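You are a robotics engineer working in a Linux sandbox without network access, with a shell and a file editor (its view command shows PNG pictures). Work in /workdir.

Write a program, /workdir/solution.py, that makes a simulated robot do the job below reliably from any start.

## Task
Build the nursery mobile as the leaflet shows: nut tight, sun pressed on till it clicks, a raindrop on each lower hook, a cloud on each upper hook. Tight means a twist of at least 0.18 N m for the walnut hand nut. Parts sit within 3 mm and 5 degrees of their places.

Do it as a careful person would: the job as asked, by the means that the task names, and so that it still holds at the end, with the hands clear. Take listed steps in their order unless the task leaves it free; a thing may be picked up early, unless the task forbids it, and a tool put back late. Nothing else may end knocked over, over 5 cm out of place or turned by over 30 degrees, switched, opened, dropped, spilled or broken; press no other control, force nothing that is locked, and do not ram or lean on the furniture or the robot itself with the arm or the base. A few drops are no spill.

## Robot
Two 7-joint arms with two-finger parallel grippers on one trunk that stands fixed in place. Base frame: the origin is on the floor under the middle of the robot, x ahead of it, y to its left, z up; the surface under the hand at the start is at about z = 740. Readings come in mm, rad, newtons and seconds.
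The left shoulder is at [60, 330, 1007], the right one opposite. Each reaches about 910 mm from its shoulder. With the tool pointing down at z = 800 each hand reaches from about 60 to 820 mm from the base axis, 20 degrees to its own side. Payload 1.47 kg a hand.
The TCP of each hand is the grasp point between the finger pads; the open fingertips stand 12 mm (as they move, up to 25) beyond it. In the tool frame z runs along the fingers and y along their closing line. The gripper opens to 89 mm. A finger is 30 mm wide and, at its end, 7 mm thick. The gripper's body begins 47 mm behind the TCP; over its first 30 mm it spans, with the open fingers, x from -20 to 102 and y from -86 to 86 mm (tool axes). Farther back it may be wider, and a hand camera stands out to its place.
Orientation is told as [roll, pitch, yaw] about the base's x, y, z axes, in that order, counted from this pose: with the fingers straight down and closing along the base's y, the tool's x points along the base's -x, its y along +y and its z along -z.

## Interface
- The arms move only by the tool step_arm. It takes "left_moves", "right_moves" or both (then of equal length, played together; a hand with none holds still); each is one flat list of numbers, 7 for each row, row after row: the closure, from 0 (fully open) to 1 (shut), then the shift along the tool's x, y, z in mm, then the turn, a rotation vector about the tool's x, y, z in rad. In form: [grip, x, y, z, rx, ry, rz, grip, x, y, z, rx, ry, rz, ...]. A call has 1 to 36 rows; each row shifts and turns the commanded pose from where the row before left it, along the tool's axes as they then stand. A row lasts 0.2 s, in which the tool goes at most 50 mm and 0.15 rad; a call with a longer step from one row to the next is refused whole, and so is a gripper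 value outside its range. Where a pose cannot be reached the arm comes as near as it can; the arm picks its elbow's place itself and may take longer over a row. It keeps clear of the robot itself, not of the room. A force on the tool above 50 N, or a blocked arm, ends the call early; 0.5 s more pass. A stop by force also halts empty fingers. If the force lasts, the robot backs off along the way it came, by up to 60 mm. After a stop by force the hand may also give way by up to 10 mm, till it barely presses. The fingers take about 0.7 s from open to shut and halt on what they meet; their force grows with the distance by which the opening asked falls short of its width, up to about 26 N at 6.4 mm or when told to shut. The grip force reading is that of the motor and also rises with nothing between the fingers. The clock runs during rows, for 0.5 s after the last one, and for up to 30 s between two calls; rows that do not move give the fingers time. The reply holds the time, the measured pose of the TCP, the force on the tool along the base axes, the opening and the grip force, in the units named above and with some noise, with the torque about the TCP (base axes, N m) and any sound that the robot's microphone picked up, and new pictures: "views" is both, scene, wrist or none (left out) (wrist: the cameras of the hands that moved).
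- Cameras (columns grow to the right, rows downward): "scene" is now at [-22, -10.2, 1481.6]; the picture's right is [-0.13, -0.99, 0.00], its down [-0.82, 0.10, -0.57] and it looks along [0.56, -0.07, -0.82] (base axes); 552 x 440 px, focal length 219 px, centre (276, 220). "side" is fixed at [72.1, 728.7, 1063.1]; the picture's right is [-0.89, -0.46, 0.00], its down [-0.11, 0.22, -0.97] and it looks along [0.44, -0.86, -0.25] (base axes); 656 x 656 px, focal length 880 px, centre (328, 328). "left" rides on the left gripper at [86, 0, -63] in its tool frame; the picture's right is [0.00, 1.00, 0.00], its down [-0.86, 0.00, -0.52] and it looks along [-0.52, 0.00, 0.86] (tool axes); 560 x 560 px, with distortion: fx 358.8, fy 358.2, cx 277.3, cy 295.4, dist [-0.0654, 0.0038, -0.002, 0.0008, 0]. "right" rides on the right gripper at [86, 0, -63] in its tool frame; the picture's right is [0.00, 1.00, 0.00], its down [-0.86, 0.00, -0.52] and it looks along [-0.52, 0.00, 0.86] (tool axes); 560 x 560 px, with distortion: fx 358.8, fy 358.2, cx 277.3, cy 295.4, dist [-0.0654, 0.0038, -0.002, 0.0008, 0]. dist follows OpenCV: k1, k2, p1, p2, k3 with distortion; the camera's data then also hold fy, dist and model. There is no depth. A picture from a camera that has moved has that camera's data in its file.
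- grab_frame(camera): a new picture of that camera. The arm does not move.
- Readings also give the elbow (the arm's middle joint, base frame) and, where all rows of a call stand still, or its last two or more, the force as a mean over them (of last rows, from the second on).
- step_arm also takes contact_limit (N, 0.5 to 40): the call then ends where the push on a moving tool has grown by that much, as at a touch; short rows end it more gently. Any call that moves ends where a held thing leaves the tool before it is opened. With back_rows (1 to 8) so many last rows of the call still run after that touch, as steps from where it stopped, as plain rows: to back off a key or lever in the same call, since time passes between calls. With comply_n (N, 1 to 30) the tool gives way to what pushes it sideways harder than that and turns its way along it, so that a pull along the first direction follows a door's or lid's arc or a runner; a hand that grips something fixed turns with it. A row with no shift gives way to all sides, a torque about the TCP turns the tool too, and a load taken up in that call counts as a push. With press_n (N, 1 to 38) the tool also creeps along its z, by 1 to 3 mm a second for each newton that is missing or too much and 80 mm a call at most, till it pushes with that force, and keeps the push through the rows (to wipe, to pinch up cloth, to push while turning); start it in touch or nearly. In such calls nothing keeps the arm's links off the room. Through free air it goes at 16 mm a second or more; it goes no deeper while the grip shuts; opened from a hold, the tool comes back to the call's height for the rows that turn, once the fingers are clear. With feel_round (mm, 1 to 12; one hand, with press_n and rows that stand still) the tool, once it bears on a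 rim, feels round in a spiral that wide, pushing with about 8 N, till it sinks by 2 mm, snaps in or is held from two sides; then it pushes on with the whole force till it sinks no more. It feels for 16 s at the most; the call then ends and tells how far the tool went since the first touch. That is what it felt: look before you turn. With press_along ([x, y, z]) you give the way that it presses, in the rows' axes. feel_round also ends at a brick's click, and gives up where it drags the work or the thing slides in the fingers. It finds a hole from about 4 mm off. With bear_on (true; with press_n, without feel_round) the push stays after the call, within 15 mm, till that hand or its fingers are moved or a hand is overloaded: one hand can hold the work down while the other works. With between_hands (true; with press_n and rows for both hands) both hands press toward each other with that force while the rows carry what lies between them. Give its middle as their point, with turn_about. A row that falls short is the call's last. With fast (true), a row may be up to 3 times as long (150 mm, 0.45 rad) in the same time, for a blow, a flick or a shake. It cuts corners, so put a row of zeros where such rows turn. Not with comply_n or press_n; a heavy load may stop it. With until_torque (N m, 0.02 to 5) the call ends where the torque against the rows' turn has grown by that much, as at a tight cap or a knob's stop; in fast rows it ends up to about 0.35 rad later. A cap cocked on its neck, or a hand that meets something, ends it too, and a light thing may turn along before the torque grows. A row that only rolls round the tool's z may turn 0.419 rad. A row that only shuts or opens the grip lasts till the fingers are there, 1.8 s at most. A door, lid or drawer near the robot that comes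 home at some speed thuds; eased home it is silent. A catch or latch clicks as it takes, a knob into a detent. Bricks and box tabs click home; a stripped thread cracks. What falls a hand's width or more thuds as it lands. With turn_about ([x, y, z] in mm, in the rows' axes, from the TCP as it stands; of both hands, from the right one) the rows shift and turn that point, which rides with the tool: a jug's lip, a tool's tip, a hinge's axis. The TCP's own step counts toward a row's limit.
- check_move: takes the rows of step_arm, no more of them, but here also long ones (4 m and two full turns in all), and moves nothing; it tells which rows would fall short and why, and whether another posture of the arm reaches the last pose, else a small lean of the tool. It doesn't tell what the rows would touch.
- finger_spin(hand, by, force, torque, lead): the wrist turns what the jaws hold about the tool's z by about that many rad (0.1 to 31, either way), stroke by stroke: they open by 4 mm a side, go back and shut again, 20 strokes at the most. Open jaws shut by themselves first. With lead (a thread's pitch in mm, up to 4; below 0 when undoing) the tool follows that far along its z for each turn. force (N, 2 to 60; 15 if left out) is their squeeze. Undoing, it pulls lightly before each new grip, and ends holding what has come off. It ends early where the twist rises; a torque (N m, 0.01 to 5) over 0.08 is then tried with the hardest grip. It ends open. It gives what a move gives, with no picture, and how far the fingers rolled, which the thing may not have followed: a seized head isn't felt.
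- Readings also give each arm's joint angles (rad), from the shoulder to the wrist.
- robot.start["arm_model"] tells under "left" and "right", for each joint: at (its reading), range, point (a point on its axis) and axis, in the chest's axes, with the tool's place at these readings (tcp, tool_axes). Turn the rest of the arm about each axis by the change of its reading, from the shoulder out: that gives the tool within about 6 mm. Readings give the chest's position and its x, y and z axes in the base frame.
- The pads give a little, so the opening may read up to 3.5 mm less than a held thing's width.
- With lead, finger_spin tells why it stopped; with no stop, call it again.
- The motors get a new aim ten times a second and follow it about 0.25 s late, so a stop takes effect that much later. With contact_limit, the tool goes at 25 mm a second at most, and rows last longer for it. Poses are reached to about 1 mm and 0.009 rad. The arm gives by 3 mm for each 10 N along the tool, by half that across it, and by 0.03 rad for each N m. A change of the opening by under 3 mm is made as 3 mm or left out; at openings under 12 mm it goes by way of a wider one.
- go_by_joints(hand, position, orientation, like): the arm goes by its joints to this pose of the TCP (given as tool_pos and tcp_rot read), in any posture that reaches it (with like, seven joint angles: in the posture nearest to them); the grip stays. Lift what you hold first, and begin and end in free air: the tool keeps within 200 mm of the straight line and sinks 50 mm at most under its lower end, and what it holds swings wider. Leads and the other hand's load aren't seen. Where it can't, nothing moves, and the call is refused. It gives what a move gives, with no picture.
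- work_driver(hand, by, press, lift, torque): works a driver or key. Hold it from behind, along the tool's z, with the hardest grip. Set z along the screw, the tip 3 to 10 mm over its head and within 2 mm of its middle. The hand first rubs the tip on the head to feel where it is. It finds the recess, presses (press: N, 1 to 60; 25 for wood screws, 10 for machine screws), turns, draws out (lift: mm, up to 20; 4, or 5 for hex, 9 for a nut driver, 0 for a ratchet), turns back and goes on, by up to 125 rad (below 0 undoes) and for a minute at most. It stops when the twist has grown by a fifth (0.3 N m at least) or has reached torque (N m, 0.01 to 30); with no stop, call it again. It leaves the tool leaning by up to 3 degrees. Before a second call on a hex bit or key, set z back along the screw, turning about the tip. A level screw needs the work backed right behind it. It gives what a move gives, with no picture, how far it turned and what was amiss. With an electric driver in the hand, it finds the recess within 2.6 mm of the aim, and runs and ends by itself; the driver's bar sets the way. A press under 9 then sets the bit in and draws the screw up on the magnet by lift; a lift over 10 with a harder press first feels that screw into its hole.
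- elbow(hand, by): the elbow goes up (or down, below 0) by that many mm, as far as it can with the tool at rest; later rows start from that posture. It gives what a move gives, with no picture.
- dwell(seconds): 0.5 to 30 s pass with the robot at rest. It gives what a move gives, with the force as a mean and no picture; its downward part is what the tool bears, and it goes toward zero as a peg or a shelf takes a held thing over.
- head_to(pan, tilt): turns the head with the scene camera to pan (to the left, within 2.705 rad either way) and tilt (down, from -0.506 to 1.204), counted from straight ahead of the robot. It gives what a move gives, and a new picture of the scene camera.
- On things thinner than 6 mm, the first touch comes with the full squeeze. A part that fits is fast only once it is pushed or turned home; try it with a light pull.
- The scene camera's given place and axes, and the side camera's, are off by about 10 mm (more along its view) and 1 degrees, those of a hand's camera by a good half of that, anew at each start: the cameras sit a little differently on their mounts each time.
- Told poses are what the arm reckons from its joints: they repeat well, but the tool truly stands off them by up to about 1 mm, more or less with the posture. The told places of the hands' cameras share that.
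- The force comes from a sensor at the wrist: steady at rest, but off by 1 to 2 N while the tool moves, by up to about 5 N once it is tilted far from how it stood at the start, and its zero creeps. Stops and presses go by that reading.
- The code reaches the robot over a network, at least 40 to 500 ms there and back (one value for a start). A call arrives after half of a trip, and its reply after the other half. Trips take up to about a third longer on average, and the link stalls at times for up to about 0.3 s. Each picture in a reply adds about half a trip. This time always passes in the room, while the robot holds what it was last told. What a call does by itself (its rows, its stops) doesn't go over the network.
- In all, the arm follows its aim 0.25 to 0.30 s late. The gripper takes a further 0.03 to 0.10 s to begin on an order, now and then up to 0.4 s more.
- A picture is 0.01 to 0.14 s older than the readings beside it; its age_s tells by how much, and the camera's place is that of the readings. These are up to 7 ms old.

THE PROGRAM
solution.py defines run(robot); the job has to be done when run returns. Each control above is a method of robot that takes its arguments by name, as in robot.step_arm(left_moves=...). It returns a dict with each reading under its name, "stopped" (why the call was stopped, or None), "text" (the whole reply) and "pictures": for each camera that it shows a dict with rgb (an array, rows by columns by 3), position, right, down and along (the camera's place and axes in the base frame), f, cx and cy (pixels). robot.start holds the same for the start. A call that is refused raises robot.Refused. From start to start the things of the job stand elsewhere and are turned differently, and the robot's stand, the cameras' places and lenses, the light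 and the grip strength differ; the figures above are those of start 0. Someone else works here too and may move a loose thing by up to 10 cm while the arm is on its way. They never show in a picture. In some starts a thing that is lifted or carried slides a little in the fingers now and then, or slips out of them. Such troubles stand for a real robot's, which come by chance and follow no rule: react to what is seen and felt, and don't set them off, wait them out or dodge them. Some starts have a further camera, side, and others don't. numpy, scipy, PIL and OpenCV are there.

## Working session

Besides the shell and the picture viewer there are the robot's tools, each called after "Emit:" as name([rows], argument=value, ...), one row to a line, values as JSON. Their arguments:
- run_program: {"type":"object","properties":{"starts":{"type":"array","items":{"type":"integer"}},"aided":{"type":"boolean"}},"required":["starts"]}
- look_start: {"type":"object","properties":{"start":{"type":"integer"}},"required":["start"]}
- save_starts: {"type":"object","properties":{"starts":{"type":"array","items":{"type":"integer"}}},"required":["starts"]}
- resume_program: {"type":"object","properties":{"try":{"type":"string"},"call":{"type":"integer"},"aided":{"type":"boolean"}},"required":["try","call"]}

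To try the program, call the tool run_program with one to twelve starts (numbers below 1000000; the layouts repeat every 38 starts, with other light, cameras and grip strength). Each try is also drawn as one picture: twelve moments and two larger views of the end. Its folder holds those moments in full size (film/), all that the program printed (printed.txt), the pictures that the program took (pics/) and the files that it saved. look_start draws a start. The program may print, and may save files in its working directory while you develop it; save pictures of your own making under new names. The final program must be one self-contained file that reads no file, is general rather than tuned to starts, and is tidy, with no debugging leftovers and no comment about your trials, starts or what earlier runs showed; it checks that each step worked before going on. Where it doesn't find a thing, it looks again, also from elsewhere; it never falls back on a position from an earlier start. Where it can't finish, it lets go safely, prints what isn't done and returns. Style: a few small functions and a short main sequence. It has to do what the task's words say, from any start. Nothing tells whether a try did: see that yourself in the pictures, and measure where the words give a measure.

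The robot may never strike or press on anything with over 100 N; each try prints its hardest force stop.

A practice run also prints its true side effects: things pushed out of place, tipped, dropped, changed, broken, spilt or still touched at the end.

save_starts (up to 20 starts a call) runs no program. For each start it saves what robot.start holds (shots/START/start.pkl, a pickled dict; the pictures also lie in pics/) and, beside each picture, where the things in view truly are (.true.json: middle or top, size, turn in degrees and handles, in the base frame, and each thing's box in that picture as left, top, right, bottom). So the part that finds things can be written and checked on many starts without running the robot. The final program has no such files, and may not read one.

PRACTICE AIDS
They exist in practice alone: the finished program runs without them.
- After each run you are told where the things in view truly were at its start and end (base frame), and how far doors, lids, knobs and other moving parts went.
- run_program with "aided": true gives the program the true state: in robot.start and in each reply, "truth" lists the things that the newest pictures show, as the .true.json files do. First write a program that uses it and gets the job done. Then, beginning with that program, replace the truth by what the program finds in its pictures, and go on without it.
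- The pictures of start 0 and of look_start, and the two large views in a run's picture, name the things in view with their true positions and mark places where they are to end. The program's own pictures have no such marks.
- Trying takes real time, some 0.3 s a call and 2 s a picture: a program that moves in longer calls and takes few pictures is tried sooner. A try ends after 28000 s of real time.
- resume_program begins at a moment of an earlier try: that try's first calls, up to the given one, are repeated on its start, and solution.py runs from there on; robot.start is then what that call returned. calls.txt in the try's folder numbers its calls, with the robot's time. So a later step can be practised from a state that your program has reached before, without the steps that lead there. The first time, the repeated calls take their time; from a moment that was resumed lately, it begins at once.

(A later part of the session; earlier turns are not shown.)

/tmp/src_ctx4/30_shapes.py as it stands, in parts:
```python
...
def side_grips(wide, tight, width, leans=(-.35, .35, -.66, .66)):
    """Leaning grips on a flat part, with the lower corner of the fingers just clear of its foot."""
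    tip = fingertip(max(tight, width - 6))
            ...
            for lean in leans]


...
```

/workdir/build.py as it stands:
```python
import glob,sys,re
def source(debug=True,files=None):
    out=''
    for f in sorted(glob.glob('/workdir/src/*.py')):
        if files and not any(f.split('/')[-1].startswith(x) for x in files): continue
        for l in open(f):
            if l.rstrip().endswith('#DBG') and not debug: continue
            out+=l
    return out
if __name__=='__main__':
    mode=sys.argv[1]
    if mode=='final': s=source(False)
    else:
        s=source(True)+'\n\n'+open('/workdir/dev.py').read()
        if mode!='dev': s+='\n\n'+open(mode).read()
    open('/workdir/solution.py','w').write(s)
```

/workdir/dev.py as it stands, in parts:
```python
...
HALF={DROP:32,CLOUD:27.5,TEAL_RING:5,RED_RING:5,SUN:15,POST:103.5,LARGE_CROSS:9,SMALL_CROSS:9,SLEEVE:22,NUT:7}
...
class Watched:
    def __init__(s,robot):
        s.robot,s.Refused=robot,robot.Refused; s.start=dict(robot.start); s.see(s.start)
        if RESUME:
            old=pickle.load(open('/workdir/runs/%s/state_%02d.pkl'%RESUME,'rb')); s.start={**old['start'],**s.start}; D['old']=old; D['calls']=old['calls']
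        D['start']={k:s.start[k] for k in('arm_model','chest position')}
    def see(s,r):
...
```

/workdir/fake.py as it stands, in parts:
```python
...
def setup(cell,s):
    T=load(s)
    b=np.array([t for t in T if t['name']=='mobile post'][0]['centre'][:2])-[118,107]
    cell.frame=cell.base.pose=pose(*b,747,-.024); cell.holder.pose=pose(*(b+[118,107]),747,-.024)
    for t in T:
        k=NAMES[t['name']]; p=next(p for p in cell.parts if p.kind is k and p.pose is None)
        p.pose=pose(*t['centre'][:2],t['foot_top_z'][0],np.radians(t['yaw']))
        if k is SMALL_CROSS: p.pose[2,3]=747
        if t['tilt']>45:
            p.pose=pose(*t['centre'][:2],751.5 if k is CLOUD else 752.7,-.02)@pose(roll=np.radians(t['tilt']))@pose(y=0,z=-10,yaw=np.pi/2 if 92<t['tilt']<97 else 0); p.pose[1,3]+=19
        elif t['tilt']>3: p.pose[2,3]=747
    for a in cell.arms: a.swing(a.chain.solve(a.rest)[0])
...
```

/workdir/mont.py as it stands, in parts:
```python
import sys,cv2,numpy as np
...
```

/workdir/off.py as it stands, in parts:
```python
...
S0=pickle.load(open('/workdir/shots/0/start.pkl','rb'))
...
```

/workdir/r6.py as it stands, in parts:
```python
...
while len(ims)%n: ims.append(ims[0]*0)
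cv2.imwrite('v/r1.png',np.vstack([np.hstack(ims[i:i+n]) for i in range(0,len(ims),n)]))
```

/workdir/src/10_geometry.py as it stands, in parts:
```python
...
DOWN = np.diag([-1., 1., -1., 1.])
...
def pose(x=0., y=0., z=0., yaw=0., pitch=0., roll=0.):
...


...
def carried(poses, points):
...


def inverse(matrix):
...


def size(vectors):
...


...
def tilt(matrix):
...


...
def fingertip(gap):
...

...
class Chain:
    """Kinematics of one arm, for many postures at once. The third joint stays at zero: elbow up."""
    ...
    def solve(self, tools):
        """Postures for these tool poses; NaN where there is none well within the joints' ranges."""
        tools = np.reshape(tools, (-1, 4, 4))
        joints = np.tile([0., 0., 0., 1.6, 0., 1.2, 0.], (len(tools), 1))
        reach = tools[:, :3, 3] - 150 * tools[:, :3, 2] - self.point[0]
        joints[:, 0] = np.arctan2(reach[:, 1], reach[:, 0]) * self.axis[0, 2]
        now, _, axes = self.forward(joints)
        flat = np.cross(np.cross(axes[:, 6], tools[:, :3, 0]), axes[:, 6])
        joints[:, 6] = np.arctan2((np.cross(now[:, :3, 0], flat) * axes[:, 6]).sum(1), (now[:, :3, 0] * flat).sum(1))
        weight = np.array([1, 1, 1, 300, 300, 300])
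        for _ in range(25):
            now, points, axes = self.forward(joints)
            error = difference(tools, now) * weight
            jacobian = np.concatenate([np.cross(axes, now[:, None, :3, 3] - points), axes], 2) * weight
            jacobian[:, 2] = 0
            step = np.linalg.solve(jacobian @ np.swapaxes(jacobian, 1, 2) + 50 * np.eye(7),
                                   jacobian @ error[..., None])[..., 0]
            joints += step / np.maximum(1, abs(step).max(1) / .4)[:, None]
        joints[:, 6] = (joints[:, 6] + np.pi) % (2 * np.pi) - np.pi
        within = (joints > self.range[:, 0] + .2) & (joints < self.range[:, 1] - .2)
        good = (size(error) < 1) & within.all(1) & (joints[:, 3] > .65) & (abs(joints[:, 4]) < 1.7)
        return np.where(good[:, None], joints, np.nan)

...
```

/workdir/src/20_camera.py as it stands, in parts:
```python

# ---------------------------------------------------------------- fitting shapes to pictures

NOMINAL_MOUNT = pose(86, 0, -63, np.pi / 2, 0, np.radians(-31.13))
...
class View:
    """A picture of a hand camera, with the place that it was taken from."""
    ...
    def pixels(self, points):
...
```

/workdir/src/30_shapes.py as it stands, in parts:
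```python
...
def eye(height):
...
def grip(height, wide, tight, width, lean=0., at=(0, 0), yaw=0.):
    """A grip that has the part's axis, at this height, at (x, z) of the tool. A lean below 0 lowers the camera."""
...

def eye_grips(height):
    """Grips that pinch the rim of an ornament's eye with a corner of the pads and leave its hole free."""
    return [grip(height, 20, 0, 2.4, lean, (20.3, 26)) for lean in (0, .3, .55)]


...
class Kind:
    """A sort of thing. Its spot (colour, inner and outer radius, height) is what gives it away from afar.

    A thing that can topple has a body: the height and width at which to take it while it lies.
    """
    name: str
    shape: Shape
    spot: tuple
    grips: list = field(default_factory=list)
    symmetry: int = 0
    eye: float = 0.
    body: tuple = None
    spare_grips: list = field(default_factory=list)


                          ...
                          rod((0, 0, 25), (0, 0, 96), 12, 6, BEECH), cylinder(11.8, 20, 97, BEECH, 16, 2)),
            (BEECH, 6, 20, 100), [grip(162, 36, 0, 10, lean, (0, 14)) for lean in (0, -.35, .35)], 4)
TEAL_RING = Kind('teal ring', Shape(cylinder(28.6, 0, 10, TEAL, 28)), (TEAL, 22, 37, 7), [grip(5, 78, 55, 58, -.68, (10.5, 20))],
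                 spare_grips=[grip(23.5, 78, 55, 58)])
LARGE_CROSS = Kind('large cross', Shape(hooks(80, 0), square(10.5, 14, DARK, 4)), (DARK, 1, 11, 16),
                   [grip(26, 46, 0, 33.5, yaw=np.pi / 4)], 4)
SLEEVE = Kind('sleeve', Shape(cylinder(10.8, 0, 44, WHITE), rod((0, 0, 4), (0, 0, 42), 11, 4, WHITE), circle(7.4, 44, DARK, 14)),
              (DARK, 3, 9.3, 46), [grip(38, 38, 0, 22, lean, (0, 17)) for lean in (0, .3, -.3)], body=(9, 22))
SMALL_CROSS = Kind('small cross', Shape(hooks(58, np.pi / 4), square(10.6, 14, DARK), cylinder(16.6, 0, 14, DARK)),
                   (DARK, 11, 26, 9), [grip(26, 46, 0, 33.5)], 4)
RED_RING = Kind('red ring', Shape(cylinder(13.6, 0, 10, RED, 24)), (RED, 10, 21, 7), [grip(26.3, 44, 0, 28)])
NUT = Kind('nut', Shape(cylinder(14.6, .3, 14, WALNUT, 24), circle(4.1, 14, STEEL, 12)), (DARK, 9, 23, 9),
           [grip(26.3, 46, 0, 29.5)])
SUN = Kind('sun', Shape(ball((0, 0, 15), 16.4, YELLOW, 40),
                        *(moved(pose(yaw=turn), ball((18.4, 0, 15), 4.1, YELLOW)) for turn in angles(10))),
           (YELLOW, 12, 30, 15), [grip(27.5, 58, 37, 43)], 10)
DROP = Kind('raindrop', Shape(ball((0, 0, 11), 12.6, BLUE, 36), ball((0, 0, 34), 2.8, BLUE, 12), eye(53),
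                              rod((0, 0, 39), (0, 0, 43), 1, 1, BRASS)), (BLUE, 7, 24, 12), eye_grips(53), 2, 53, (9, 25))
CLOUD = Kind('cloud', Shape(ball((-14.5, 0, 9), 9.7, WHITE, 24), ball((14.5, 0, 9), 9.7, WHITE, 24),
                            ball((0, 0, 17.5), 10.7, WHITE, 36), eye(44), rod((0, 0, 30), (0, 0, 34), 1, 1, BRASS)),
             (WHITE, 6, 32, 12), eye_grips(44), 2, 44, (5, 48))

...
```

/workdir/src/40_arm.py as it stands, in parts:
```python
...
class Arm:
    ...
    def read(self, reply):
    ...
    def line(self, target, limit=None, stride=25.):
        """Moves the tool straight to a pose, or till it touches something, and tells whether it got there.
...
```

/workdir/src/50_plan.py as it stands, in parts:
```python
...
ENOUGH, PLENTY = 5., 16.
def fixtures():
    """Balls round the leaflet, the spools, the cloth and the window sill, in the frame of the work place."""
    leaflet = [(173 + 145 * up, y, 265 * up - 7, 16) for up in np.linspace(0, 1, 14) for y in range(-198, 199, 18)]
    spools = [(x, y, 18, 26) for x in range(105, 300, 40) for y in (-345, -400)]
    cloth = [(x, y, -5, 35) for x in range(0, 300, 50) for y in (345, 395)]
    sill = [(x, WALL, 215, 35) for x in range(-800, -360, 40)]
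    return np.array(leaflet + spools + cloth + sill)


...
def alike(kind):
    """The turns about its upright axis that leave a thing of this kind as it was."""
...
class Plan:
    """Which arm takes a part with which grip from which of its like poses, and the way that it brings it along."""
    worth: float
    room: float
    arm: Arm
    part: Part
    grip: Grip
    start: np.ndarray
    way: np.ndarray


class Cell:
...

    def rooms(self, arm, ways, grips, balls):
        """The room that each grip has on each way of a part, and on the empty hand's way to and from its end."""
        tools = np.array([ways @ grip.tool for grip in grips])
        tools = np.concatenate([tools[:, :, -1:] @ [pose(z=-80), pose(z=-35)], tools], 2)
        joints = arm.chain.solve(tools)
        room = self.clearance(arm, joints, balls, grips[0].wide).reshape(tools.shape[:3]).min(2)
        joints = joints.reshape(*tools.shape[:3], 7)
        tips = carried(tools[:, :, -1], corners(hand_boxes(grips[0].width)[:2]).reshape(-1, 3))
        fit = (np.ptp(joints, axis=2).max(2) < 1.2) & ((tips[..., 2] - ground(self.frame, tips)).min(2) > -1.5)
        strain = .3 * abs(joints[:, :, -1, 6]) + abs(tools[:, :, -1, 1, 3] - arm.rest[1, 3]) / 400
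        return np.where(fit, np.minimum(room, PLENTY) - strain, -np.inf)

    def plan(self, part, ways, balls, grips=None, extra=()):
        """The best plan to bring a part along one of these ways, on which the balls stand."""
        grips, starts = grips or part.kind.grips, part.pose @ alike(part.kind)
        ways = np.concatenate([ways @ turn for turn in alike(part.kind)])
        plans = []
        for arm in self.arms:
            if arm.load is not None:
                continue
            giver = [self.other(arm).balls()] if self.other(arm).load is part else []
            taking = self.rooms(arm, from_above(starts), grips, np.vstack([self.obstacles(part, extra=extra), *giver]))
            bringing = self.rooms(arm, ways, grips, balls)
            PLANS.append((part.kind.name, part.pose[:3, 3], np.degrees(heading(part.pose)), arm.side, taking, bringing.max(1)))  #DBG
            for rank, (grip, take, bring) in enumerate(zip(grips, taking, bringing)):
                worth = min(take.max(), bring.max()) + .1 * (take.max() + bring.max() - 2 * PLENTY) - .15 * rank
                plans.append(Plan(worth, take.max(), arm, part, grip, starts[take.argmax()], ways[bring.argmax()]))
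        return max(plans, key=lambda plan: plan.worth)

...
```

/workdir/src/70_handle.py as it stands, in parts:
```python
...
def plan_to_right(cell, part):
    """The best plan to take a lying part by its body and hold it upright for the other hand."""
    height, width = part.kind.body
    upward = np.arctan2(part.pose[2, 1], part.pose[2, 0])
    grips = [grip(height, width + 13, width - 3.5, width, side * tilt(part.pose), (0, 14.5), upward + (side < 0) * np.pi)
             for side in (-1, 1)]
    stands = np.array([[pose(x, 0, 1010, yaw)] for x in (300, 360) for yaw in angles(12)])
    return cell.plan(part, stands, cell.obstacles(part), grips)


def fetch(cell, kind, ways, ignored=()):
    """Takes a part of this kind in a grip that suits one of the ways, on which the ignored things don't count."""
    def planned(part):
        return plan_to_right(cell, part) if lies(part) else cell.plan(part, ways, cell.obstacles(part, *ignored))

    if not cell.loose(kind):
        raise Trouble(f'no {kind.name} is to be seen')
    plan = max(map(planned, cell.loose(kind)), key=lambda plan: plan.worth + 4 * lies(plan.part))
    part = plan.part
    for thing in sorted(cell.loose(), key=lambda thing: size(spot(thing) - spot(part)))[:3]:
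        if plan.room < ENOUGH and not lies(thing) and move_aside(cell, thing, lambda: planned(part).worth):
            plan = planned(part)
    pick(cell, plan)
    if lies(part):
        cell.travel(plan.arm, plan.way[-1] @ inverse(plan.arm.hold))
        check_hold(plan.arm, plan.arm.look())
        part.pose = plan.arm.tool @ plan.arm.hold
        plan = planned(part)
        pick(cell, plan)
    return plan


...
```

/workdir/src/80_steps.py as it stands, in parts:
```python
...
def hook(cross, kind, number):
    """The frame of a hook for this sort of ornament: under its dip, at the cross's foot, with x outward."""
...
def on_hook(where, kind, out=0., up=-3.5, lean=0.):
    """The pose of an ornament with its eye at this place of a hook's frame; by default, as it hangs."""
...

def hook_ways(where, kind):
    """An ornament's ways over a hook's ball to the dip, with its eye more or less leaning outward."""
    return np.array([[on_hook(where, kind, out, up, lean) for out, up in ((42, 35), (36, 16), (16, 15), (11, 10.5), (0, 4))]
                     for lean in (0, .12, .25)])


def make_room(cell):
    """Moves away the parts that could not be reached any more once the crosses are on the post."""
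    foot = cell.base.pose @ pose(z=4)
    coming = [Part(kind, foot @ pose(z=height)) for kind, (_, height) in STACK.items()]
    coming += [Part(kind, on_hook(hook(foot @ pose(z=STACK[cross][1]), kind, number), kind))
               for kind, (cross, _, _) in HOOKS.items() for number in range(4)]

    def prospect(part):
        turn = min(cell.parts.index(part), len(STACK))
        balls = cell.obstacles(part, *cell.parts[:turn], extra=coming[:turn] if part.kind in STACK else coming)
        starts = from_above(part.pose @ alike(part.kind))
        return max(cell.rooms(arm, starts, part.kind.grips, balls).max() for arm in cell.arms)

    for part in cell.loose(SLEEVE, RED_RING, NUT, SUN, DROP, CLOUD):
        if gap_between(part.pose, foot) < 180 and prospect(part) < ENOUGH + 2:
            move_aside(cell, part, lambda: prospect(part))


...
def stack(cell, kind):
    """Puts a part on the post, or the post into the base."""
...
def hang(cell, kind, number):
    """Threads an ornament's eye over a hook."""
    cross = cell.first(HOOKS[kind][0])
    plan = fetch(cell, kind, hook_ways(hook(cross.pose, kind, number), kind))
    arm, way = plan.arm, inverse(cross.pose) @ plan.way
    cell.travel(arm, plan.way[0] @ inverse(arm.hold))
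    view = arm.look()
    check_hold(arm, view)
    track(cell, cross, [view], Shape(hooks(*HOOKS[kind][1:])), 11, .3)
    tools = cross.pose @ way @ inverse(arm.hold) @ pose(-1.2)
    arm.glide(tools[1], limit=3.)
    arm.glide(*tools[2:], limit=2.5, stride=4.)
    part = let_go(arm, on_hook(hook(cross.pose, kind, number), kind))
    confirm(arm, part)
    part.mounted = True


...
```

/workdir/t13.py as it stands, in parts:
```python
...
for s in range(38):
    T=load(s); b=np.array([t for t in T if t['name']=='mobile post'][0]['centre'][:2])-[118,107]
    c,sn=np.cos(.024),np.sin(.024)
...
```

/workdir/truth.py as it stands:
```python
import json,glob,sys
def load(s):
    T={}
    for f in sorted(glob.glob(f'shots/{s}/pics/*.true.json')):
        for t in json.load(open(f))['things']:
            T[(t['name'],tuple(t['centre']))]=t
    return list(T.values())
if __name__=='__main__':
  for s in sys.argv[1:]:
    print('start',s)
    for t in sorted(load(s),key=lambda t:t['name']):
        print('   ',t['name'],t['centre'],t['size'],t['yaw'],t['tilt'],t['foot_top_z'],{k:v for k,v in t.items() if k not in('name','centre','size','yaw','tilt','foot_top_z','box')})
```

```bash
cd /workdir; export OMP_NUM_THREADS=1; cat > t14.py <<'E'
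from off import *
ch=Chain(S0['arm_model']['right'],np.array(S0['chest position'])); print(ch.range.T)
import re
src=build.source(files=['10']).replace("return np.where(good[:, None], joints, np.nan)","return np.c_[joints,size(error)]")
exec(src); ch=Chain(S0['arm_model']['right'],np.array(S0['chest position']))
for r in (160,180,200,220,680,700,724,740,760):
    print(r,[ch.solve(pose(60+r,-330,z,np.pi/2)@DOWN)[0][[1,3,5,7]].round(2) for z in (775,855,900)])
print(ch.solve([pose(255-20,-388,z,np.pi-.12)@DOWN for z in (810,890)]))
print(ch.solve([pose(255+20,-388,z,-.12)@DOWN for z in (810,890)]))
E
python t14.py
```

```text
[[-3.05 -2.02 -3.05 -0.05 -3.05 -1.66 -3.05]
 [ 3.05  2.06  3.05  3.16  3.05  3.11  3.05]]
160 [array([-0.92,  3.34,  0.73,  0.  ]), array([-1.27,  3.18,  1.23,  0.  ]), array([-1.29,  3.06,  1.37,  0.  ])]
180 [array([-0.71,  3.26,  0.59,  0.  ]), array([-1.1 ,  3.14,  1.1 ,  0.  ]), array([-1.15,  3.02,  1.27,  0.  ])]
200 [array([-0.56,  3.19,  0.51,  0.  ]), array([-0.94,  3.08,  1.  ,  0.  ]), array([-1.02,  2.98,  1.18,  0.  ])]
220 [array([-0.44,  3.12,  0.46,  0.  ]), array([-0.81,  3.03,  0.92,  0.  ]), array([-0.9 ,  2.93,  1.11,  0.  ])]
680 [array([0.96, 1.15, 1.03, 0.  ]), array([0.87, 1.08, 1.19, 0.  ]), array([0.84, 1.  , 1.3 , 0.  ])]
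700 [array([1.07, 0.95, 1.12, 0.  ]), array([0.99, 0.87, 1.28, 0.  ]), array([0.99, 0.74, 1.41, 0.  ])]
724 [array([1.32, 0.49, 1.33, 0.  ]), array([1.35, 0.2 , 1.57, 5.87]), array([ 1.03,  0.68,  1.43, 14.76])]
740 [array([ 1.52,  0.13,  1.49, 16.11]), array([ 1.07,  0.74,  1.32, 21.05]), array([ 1.05,  0.65,  1.43, 30.1 ])]
760 [array([ 1.54,  0.08,  1.5 , 34.14]), array([ 1.09,  0.7 ,  1.33, 40.24]), array([ 1.07,  0.63,  1.44, 49.42])]
[[-0.32 -0.9   0.    3.21  0.    0.83 -0.2   0.  ]
 [-0.32 -1.11  0.    3.04  0.    1.21 -0.2   0.  ]]
[[-0.26 -0.62  0.    3.09  0.    0.67  3.    0.  ]
 [-0.26 -0.87  0.    2.95  0.    1.06  3.    0.  ]]
```

```bash
cd /workdir; export OMP_NUM_THREADS=1; python - <<'E'
def edit(f,*pairs):
    s=open(f).read()
    for a,b in pairs:
        assert a in s,(f,a)
        s=s.replace(a,b)
    open(f,'w').write(s)
open('ed.py','w').write('''def edit(f,*pairs):
    f=f if '.' in f else __import__('glob').glob('/workdir/src/%s*.py'%f)[0]
    s=open(f).read()
    for a,b in pairs:
        assert a in s,(f,a)
        s=s.replace(a,b)
    open(f,'w').write(s)
def between(f,a,b,new):
    f=f if '.' in f else __import__('glob').glob('/workdir/src/%s*.py'%f)[0]
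    s=open(f).read(); i=s.index(a); j=s.index(b,i) if b else len(s)
    open(f,'w').write(s[:i]+new+s[j:])
''')
from ed import *
edit('30',("for lean in (0, .3, .55)]","for lean in (0, .3, -.3, .55, -.55)]"),
('''def eye_grips(height):''','''def side_grips(height, wide, tight, width, yaw=0.):
    """Grips from above, straight or leaning, in which the fingertips reach down to this height."""
    return [grip(height + 15.5 * abs(lean), wide, tight, width, lean, (0, fingertip(width)), yaw) for lean in (0, .27, -.27)]


def eye_grips(height):'''),
("[grip(162, 36, 0, 10, lean, (0, 14)) for lean in (0, -.35, .35)], 4)","side_grips(150, 36, 0, 10), 4)"),
("[grip(26, 46, 0, 33.5, yaw=np.pi / 4)]","side_grips(1.6, 46, 0, 33.5, np.pi / 4)"),
("[grip(38, 38, 0, 22, lean, (0, 17)) for lean in (0, .3, -.3)], body=(9, 22))","side_grips(28, 38, 0, 22), body=(7, 0, 22))"),
("[grip(26, 46, 0, 33.5)]","side_grips(1.6, 46, 0, 33.5)"),
("[grip(26.3, 44, 0, 28)]","side_grips(1.5, 44, 0, 28)"),
("[grip(26.3, 46, 0, 29.5)]","side_grips(1.6, 46, 0, 29.5)"),
("[grip(27.5, 58, 37, 43)]","side_grips(3.6, 58, 37, 43)"),
("spare_grips=[grip(23.5, 78, 55, 58)]","spare_grips=side_grips(2, 78, 55, 58)"),
("2, 53, (9, 25))","2, 53, (10, 18.5, 25))"),("2, 44, (5, 48))","2, 44, (9, 41, 48))"),
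("the height and width at which to take it while it lies","the height, opening and width at which to take it while it lies"))
edit('10',("within = (joints > self.range[:, 0] + .2) & (joints < self.range[:, 1] - .2)","within = (joints > self.range[:, 0] + .15) & (joints < self.range[:, 1] - .15)"))
edit('50',("    room: float\n",""),("""                worth = min(take.max(), bring.max()) + .1 * (take.max() + bring.max() - 2 * PLENTY) - .15 * rank
                plans.append(Plan(worth, take.max(), arm, part, grip, starts[take.argmax()], ways[bring.argmax()]))
        return max(plans, key=lambda plan: plan.worth)""","""                plan = Plan(min(take.max(), bring.max()), arm, part, grip, starts[take.argmax()], ways[bring.argmax()])
                plans[plan] = min(plan.worth, ENOUGH) + plan.worth + .2 * (take.max() + bring.max()) - 3 * (rank > 0)
        return max(plans, key=plans.get)"""),("        plans = []\n","        plans = {}\n"))
edit('70',("plan.room < ENOUGH","plan.worth < ENOUGH"),("height, width = part.kind.body","height, tight, width = part.kind.body"),
("""    grips = [grip(height, width + 13, width - 3.5, width, side * tilt(part.pose), (0, 14.5), upward + (side < 0) * np.pi)
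             for side in (-1, 1)]""","""    grips = [grip(height + more, width + 13, tight, width, side * tilt(part.pose), (0, 15), upward + (side < 0) * np.pi)
             for more in (0, 5) for side in (-1, 1)]"""))
edit('80',("hook_ways(hook(cross.pose, kind, number), kind))","hook_ways(hook(cross.pose, kind, number), kind), [cross])"),
("return max(cell.rooms(arm, starts, part.kind.grips, balls).max() for arm in cell.arms)","return max(cell.rooms(arm, starts, part.kind.grips[:1 if part.kind is DROP else 3], balls).max() for arm in cell.arms)"))
edit('fake.py',("""            p.pose=pose(*t['centre'][:2],751.5 if k is CLOUD else 752.7,-.02)@pose(roll=np.radians(t['tilt']))@pose(y=0,z=-10,yaw=np.pi/2 if 92<t['tilt']<97 else 0); p.pose[1,3]+=19""",
"""            p.pose=pose(*t['centre'],np.radians((t['yaw']+90)%180-90))@pose(roll=np.radians(t['tilt']))@pose(z=-HALF[k])"""))
E
(timeout 570 python fake.py 0 19 > /tmp/f1.txt 2>&1 &) ; timeout 570 python fake.py 19 38 > /tmp/f2.txt 2>&1; sleep 20; cat /tmp/f1.txt /tmp/f2.txt | grep -v Gimbal | cut -c1-300
```

```text
0 calls 327 picks 19 low [9.15, 9.72, 12.88, 12.94] 16s []
1 calls 299 picks 17 low [8.15, 9.06, 11.88, 12.89] 16s []
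2 calls 336 picks 20 low [9.15, 12.8, 12.88, 12.99] 18s []
3 calls 342 picks 20 low [9.9, 12.79, 13.06, 13.14] 16s []
4 calls 313 picks 18 low [9.15, 9.72, 12.88, 12.99] 14s []
5 calls 307 picks 18 low [9.06, 9.87, 11.0, 12.7] 14s []
6 calls 324 picks 19 low [8.19, 9.06, 11.12, 12.47] 16s []
7 calls 294 picks 17 low [8.51, 12.89, 13.1, 13.34] 18s []
8 calls 330 picks 19 low [9.69, 12.82, 12.99, 13.38] 17s []
9 calls 304 picks 17 low [7.37, 9.06, 9.87, 9.9] 17s []
10 calls 307 picks 18 low [8.4, 8.95, 9.28, 12.4] 27s []
11 calls 314 picks 18 low [8.95, 12.79, 13.06, 13.14] 19s []
12 calls 334 picks 20 low [9.93, 12.79, 12.9, 13.06] 16s []
13 calls 336 picks 20 low [8.95, 12.79, 12.9, 13.06] 19s []
14 calls 300 picks 18 low [-23.55, 8.95, 9.96, 12.9] 17s ['TROUBLE hang cloud 0 there is no room to take the cloud']
15 calls 339 picks 20 low [9.74, 12.78, 12.95, 13.0] 17s []
16 calls 296 picks 18 low [-10.09, 8.45, 8.95, 12.79] 48s ['TROUBLE hang raindrop 2 there is no room to take the raindrop']
17 calls 312 picks 18 low [9.93, 12.79, 13.06, 13.14] 16s []
18 calls 338 picks 20 low [8.19, 12.03, 12.64, 12.89] 18s []
19 calls 312 picks 19 low [-inf, 9.04, 12.94, 12.97] 18s ['TROUBLE hang cloud 1 there is no room to take the cloud']
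20 calls 320 picks 19 low [-3.79, 6.86, 9.85, 12.8] 38s ['TROUBLE hang raindrop 3 there is no room to take the raindrop']
21 calls 313 picks 18 low [9.06, 9.77, 12.7, 12.89] 15s []
22 calls 304 picks 17 low [8.4, 8.95, 9.91, 12.4] 23s []
23 calls 299 picks 17 low [5.12, 12.79, 12.9, 13.06] 14s []
24 calls 339 picks 20 low [9.45, 10.71, 12.69, 12.84] 18s []
25 calls 338 picks 20 low [2.08, 12.79, 13.06, 13.14] 32s []
26 calls 321 picks 18 low [8.35, 11.04, 12.62, 12.95] 20s []
27 calls 311 picks 18 low [8.45, 9.8, 12.78, 13.09] 17s []
28 calls 315 picks 18 low [9.81, 12.88, 12.94, 12.97] 18s []
29 calls 283 picks 19 low [12.8, 13.04, 13.15, 13.33] 23s ['no way [[ 0.6 -0.2 0.  2.  0.  1.4 -0.1]\n [ 1.2 0.9 0.  0.9 -0.2 1.6 -0.8]] [48.8 3.5] [2 40 28]', 'TROUBLE hang raindrop 0 no free way for the left arm', 'no way [[-0. -0.6 0.  1.8 0.  2. -0. ]\n [ 1.2 0.9 0.  0.9 -0.2 1.6 -0.8]] [123.9  
30 calls 351 picks 20 low [8.29, 8.43, 12.57, 12.65] 18s []
31 calls 323 picks 19 low [5.78, 9.24, 12.78, 12.97] 15s []
32 calls 328 picks 19 low [9.96, 12.79, 13.06, 13.34] 18s []
33 calls 311 picks 18 low [8.19, 9.06, 12.89, 12.9] 16s []
34 calls 338 picks 20 low [9.15, 9.59, 12.78, 12.8] 17s []
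35 calls 301 picks 17 low [7.67, 12.58, 12.79, 12.8] 16s []
36 calls 331 picks 19 low [12.88, 12.94, 12.97, 13.04] 18s []
37 calls 370 picks 22 low [9.14, 12.6, 12.8, 12.87] 22s []
```

```bash
cd /workdir; export OMP_NUM_THREADS=1; cat > t15.py <<'E'
from off import *
from truth import load
import json
ims=[]
for s in (14,16,19,37):
  S=pickle.load(open('shots/%d/start.pkl'%s,'rb'))
  T=load(s); b=np.array([t for t in T if t['name']=='mobile post'][0]['centre'][:2])-[118,107]; F=pose(*b,747,-.024)
  pic=S['pictures']['right']; r,p,y=S['right_tcp_rot']; tool=pose(*S['right_tool_pos'],y,p,r)@DOWN
  v=View(pic,tool,NOMINAL_MOUNT,89)
  xs=np.arange(-60,260,.5); ys=np.arange(-220,-480,-.5); X,Y=np.meshgrid(xs,ys)
  P=carried(F,np.stack([X,Y,0*X+3],-1))
  im=cv2.remap(np.ascontiguousarray(pic['rgb'][...,::-1]),v.pixels(P).astype(np.float32),None,cv2.INTER_CUBIC)
  for x in range(-50,260,50): cv2.line(im,((x+60)*2,0),((x+60)*2,8),(0,0,255)); cv2.putText(im,str(x),((x+60)*2-8,22),0,.4,(0,0,255))
  for yy in range(-250,-480,-50): cv2.line(im,(0,(-220-yy)*2),(8,(-220-yy)*2),(0,0,255)); cv2.putText(im,str(yy),(10,(-220-yy)*2+4),0,.4,(0,0,255))
  cv2.putText(im,'start %d cam %s'%(s,carried(inverse(F),v.eye[None])[0].round()),(200,500),0,.5,(0,0,255))
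  ims.append(im)
cv2.imwrite('v/r1.png',np.vstack([np.hstack(ims[:2]),np.hstack(ims[2:])]))
E
python t15.py
```

```text
(no output)
```

View /workdir/v/r1.png

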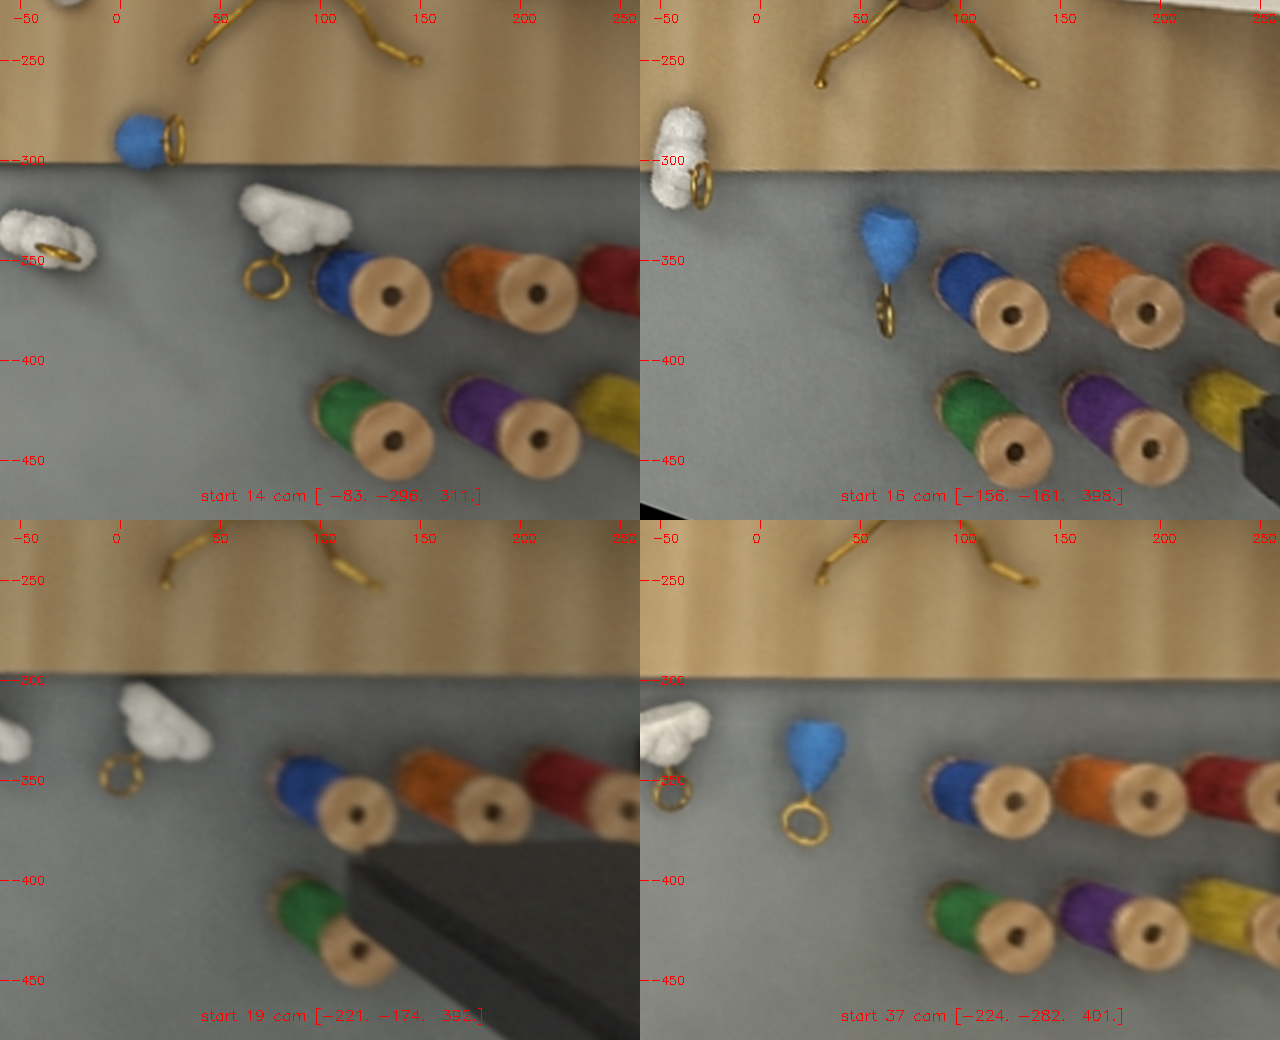

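```bash
cd /workdir; export OMP_NUM_THREADS=1; python - <<'E'
from ed import *
edit('50',("spools = [(x, y, 18, 26) for x in range(105, 300, 40) for y in (-345, -400)]","spools = [(x, y, z, 19) for x in (102, 166, 230) for y in (-358, -421) for z in (0, 14, 28)]"))
edit('70',("""(0, 15), upward + (side < 0) * np.pi)
             for more in (0, 5) for side in (-1, 1)]""","""(0, depth),
                  upward + (side < 0) * np.pi) for more, depth in ((0, 15), (5, 15), (0, 20), (-9, 20)) for side in (-1, 1)]"""))
edit('50',("plans[plan] = min(plan.worth, ENOUGH) + plan.worth + .2 * (take.max() + bring.max()) - 3 * (rank > 0)","plans[plan] = min(plan.worth, ENOUGH) + plan.worth + .2 * (take.max() + bring.max()) - 3 * rank ** .3"))
edit('10',("(joints[:, 3] > .65)","(joints[:, 3] > .5)"))
edit('80',("((42, 35), (36, 16), (16, 15), (11, 10.5), (0, 4))","((32, 30), (29, 16), (16, 15), (11, 10.5), (0, 4))"),("for lean in (0, .12, .25)]","for lean in (.05, .15, .25, .35)]"))
E
for s in 14 16 19 20 29; do P=1 python fake.py $s 2>&1 | grep -v Gimbal| cut -c1-300 ; done
```

```text
14 calls 325 picks 19 low [1.83, 8.95, 9.96, 11.92] 18s []
16 calls 327 picks 19 low [8.95, 11.93, 12.14, 12.43] 21s []
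19 calls 342 picks 20 low [9.04, 12.33, 14.13, 14.57] 18s []
PLAN raindrop [ 579. -113.  747.] 103 left [[5.0, 10.0], [-4.0, -inf], [-inf, -5.0], [-11.0, -inf], [-inf, -4.0]] [-inf  -4. -inf  -4.  -3.]
PLAN raindrop [ 579. -113.  747.] 103 right [[5.0, 11.0], [-4.0, 15.0], [15.0, -4.0], [-11.0, 15.0], [15.0, -4.0]] [-inf -inf -inf  -4.  -3.]
20 calls 314 picks 19 low [-3.39, 6.86, 9.85, 12.33] 45s ['TROUBLE hang raindrop 3 there is no room to take the raindrop']
29 calls 325 picks 19 low [8.19, 11.93, 12.17, 12.44] 21s []
```

```bash
cd /workdir; export OMP_NUM_THREADS=1; python - <<'E'
from ed import *
between('80','def hook_ways','def make_room','''def hook_ways(where, kind):
    """An ornament's ways over a hook's ball to the dip. They lean the hand more or less away from the post."""
    steps = (34, 30), (30, 16), (16, 15), (11, 10.5), (0, 4)
    return np.array([[on_hook(where, kind, out, up, lean - out / 140) for out, up in steps] for lean in (.13, .2, .3)])


''')
edit('50',("[pose(z=-80), pose(z=-35)]","[pose(z=-65), pose(z=-30)]"))
E
for s in 20 29 0; do V=1 P=1 python fake.py $s 2>&1 | grep "PLAN\|calls\|pick rain\|pick cloud"| cut -c1-300 ; done
```

```text
pick cloud left [507. -16. 747.] worth 14.98 grip 0
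pick raindrop right [ 465. -269.3 754.7] worth 15.04 grip body
pick raindrop left [ 300.  0. 1010.] worth 14.77 grip 2
pick raindrop left [450. 101. 747.] worth 15.16 grip 2
pick raindrop left [443. -39. 747.] worth -0.30 grip 4
PLAN raindrop [443. -39. 747.] -91 left [[14.0, 15.0], [14.0, 15.0], [14.0, 15.0], [14.0, 2.0], [15.0, 15.0]] [-inf  -4. -inf  -4.  -0.]
PLAN raindrop [443. -39. 747.] -91 right [[15.0, 15.0], [15.0, 14.0], [15.0, 15.0], [15.0, 2.0], [15.0, 15.0]] [-inf -inf -inf  -4.  -2.]
pick raindrop right [443. -39. 747.] worth 15.10 grip 2
pick cloud right [ 514. -178. 747.] worth 14.95 grip 0
pick cloud left [ 589. -228. 747.] worth 14.62 grip 1
pick cloud right [ 503. -128. 747.] worth 14.74 grip 0
pick cloud right [430.1 46.3 747. ] worth 14.66 grip 1
20 calls 314 picks 19 low [-0.3, 6.86, 9.85, 14.59] 42s ['TROUBLE hang raindrop 3 there is no room to take the raindrop']
pick cloud right [430. -19. 747.] worth 14.90 grip 0
pick raindrop left [ 344. -131. 747.] worth 14.51 grip 2
pick raindrop right [ 323. -239. 740.] worth 14.94 grip 2
pick raindrop right [ 419. -202. 747.] worth 14.30 grip 2
pick raindrop left [294. 158. 747.] worth 8.19 grip 0
pick cloud left [297. 104. 747.] worth 14.91 grip 1
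pick cloud left [227.2 -23.6 747. ] worth 14.76 grip 0
pick cloud left [ 250. -107. 747.] worth 14.74 grip 0
pick cloud left [ 251. -194. 747.] worth 14.52 grip 0
29 calls 327 picks 19 low [8.19, 14.3, 14.51, 14.52] 20s []
pick raindrop right [348. -89. 747.] worth 14.96 grip 0
pick cloud right [ 478. -104. 747.] worth 14.90 grip 0
pick raindrop right [ 469.7 -325.2 752.8] worth 15.02 grip body
pick raindrop left [ 300.  -0. 1010.] worth 14.77 grip 2
pick raindrop right [277.9 -93.7 747. ] worth 15.15 grip 2
pick raindrop right [ 445. -245. 747.] worth 14.60 grip 2
pick raindrop right [ 341. -345. 740.] worth 15.39 grip 2
pick cloud right [ 356. -166. 747.] worth 15.01 grip 0
pick cloud left [329. -21. 747.] worth 14.72 grip 1
pick cloud right [ 380. -257. 747.] worth 14.82 grip 0
pick cloud right [ 275. -213.6 747. ] worth 14.90 grip 0
0 calls 329 picks 19 low [9.15, 9.72, 14.6, 14.72] 17s []
```

```bash
cd /workdir; export OMP_NUM_THREADS=1; cat > t16.py <<'E'
from off import *
exec(build.source(files=['10']).replace("return np.where(good[:, None], joints, np.nan)","return np.c_[joints,size(error)]"))
from truth import load
T=load(20); b=np.array([t for t in T if t['name']=='mobile post'][0]['centre'][:2])-[118,107]; print(b)
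ch=Chain(S0['arm_model']['left'],np.array(S0['chest position']))
W=hook_ways(hook(pose(*b,849,-.024),DROP,0),DROP)
for gi in (0,2):
  for t in alike(DROP):
    tools=W[0]@t@DROP.grips[gi].tool; tools=np.concatenate([tools,tools[-1:]@[pose(z=-30),pose(z=-65)]])
    r=ch.solve(tools); print(gi,r[:,3],r[:,7].round(1),r[:,6].round(1)[0])
for s in range(38):
    T=load(s); print(s,np.array([t for t in T if t['name']=='mobile post'][0]['centre'][:2])-[118,107],end='; ')
E
python t16.py
```

```text
[610.  42.]
0 [0.91 0.9  0.69 0.58 0.22 0.63 0.56] [ 0.   0.   0.   0.   6.4 18.  32.4] -1.2
0 [0.65 0.63 0.43 0.59 0.67 0.61 0.55] [ 0.   0.  14.  15.4 21.9 32.6 46.7] 2.0
2 [0.66 0.68 0.64 0.64 0.62 0.57 0.51] [14.9 15.5 28.5 32.3 41.4 55.6 72.9] -1.0
2 [1.06 1.05 0.92 0.88 0.75 0.61 0.34] [0.  0.  0.  0.  0.  0.  7.2] 1.8
0 [460.  -8.]; 1 [410.  42.]; 2 [460.  -8.]; 3 [460.  92.]; 4 [460.  -8.]; 5 [410.  42.]; 6 [410.  42.]; 7 [410. -58.]; 8 [510.  -8.]; 9 [410.  42.]; 10 [460.  92.]; 11 [460.  92.]; 12 [460.  92.]; 13 [460.  92.]; 14 [460.  92.]; 15 [410.  -8.]; 16 [460.  92.]; 17 [460.  92.]; 18 [410.  42.]; 19 [510.  42.]; 20 [610.  42.]; 21 [410.  42.]; 22 [460.  92.]; 23 [460.  92.]; 24 [460. 142.]; 25 [460.  92.]; 26 [410.  -8.]; 27 [510.  92.]; 28 [510.  42.]; 29 [410.  92.]; 30 [460.  -8.]; 31 [510. -58.]; 32 [460.  92.]; 33 [410.  42.]; 34 [460.  -8.]; 35 [460.  92.]; 36 [510.  42.]; 37 [510.  -8.]; 
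```

```bash
cd /workdir; export OMP_NUM_THREADS=1; python - <<'E'
from ed import *
edit('50',("[pose(z=-65), pose(z=-30)]","[pose(z=-back), pose(z=-back / 2)]"),("def rooms(self, arm, ways, grips, balls):","def rooms(self, arm, ways, grips, balls, back=80):"),("bringing = self.rooms(arm, ways, grips, balls)","bringing = self.rooms(arm, ways, grips, balls, 40)"))
E
for s in 20; do V=1 P=1 python fake.py $s 2>&1 | grep "PLAN\|calls\|pick\|UNREA"| cut -c1-300 ; done
```

```text
pick sun right [728. 51. 747.] worth 15.02 grip 1
pick cloud left [507. -16. 747.] worth 14.98 grip 0
pick post left [728. 149. 749.] worth 15.10 grip 1
pick teal ring left [716. 290. 747.] worth 6.86 grip 0
pick large cross left [535. 234. 747.] worth 15.18 grip 0
pick sleeve left [671. 223. 747.] worth 15.26 grip 0
pick small cross right [ 680. -160. 747.] worth 14.84 grip 1
pick red ring right [512. 85. 747.] worth 9.85 grip 2
pick nut left [ 441. -102. 747.] worth 14.88 grip 0
pick sun left [ 424.3 -193.6 747. ] worth 14.59 grip 0
pick raindrop right [ 465. -269.3 754.7] worth 15.04 grip body
pick raindrop left [ 300.  0. 1010.] worth 14.77 grip 2
pick raindrop left [450. 101. 747.] worth 15.16 grip 2
pick raindrop left [443. -39. 747.] worth 4.59 grip 2
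UNREACHABLE left [703.5 49.1 955. ]
pick raindrop right [ 579. -113. 747.] worth 15.01 grip 2
PLAN raindrop [ 579. -113.  747.] 103 left [[5.0, 10.0], [-4.0, -inf], [-inf, -5.0], [-11.0, -inf], [-inf, -4.0]] [10. -4. 14. -4.  2.]
PLAN raindrop [ 579. -113.  747.] 103 right [[5.0, 11.0], [-4.0, 15.0], [15.0, -4.0], [-11.0, 15.0], [15.0, -4.0]] [10. -4. 15. -4.  2.]
pick cloud right [ 514. -178. 747.] worth 14.95 grip 0
pick cloud left [ 589. -228. 747.] worth 14.62 grip 1
pick cloud right [ 503. -128. 747.] worth 14.74 grip 0
pick cloud right [430.1 46.3 747. ] worth 14.35 grip 0
UNREACHABLE right [ 655.  -36.4 1007.5]
20 calls 319 picks 19 low [4.59, 6.86, 9.85, 14.35] 38s ['UNREACHABLE left [703.5 49.1 955. ]', 'no way [[ 0.3 1.  0.  0.7 0.3 1.4 1.8]\n [-0. -0.6 0.  1.8 0.  2. -0. ]] [ 0.9 123.9] [2 40 40]', 'TROUBLE hang raindrop 2 no free way for the left arm', 'UNREACHABLE right [ 655.  -36.4 1007.5]']
```

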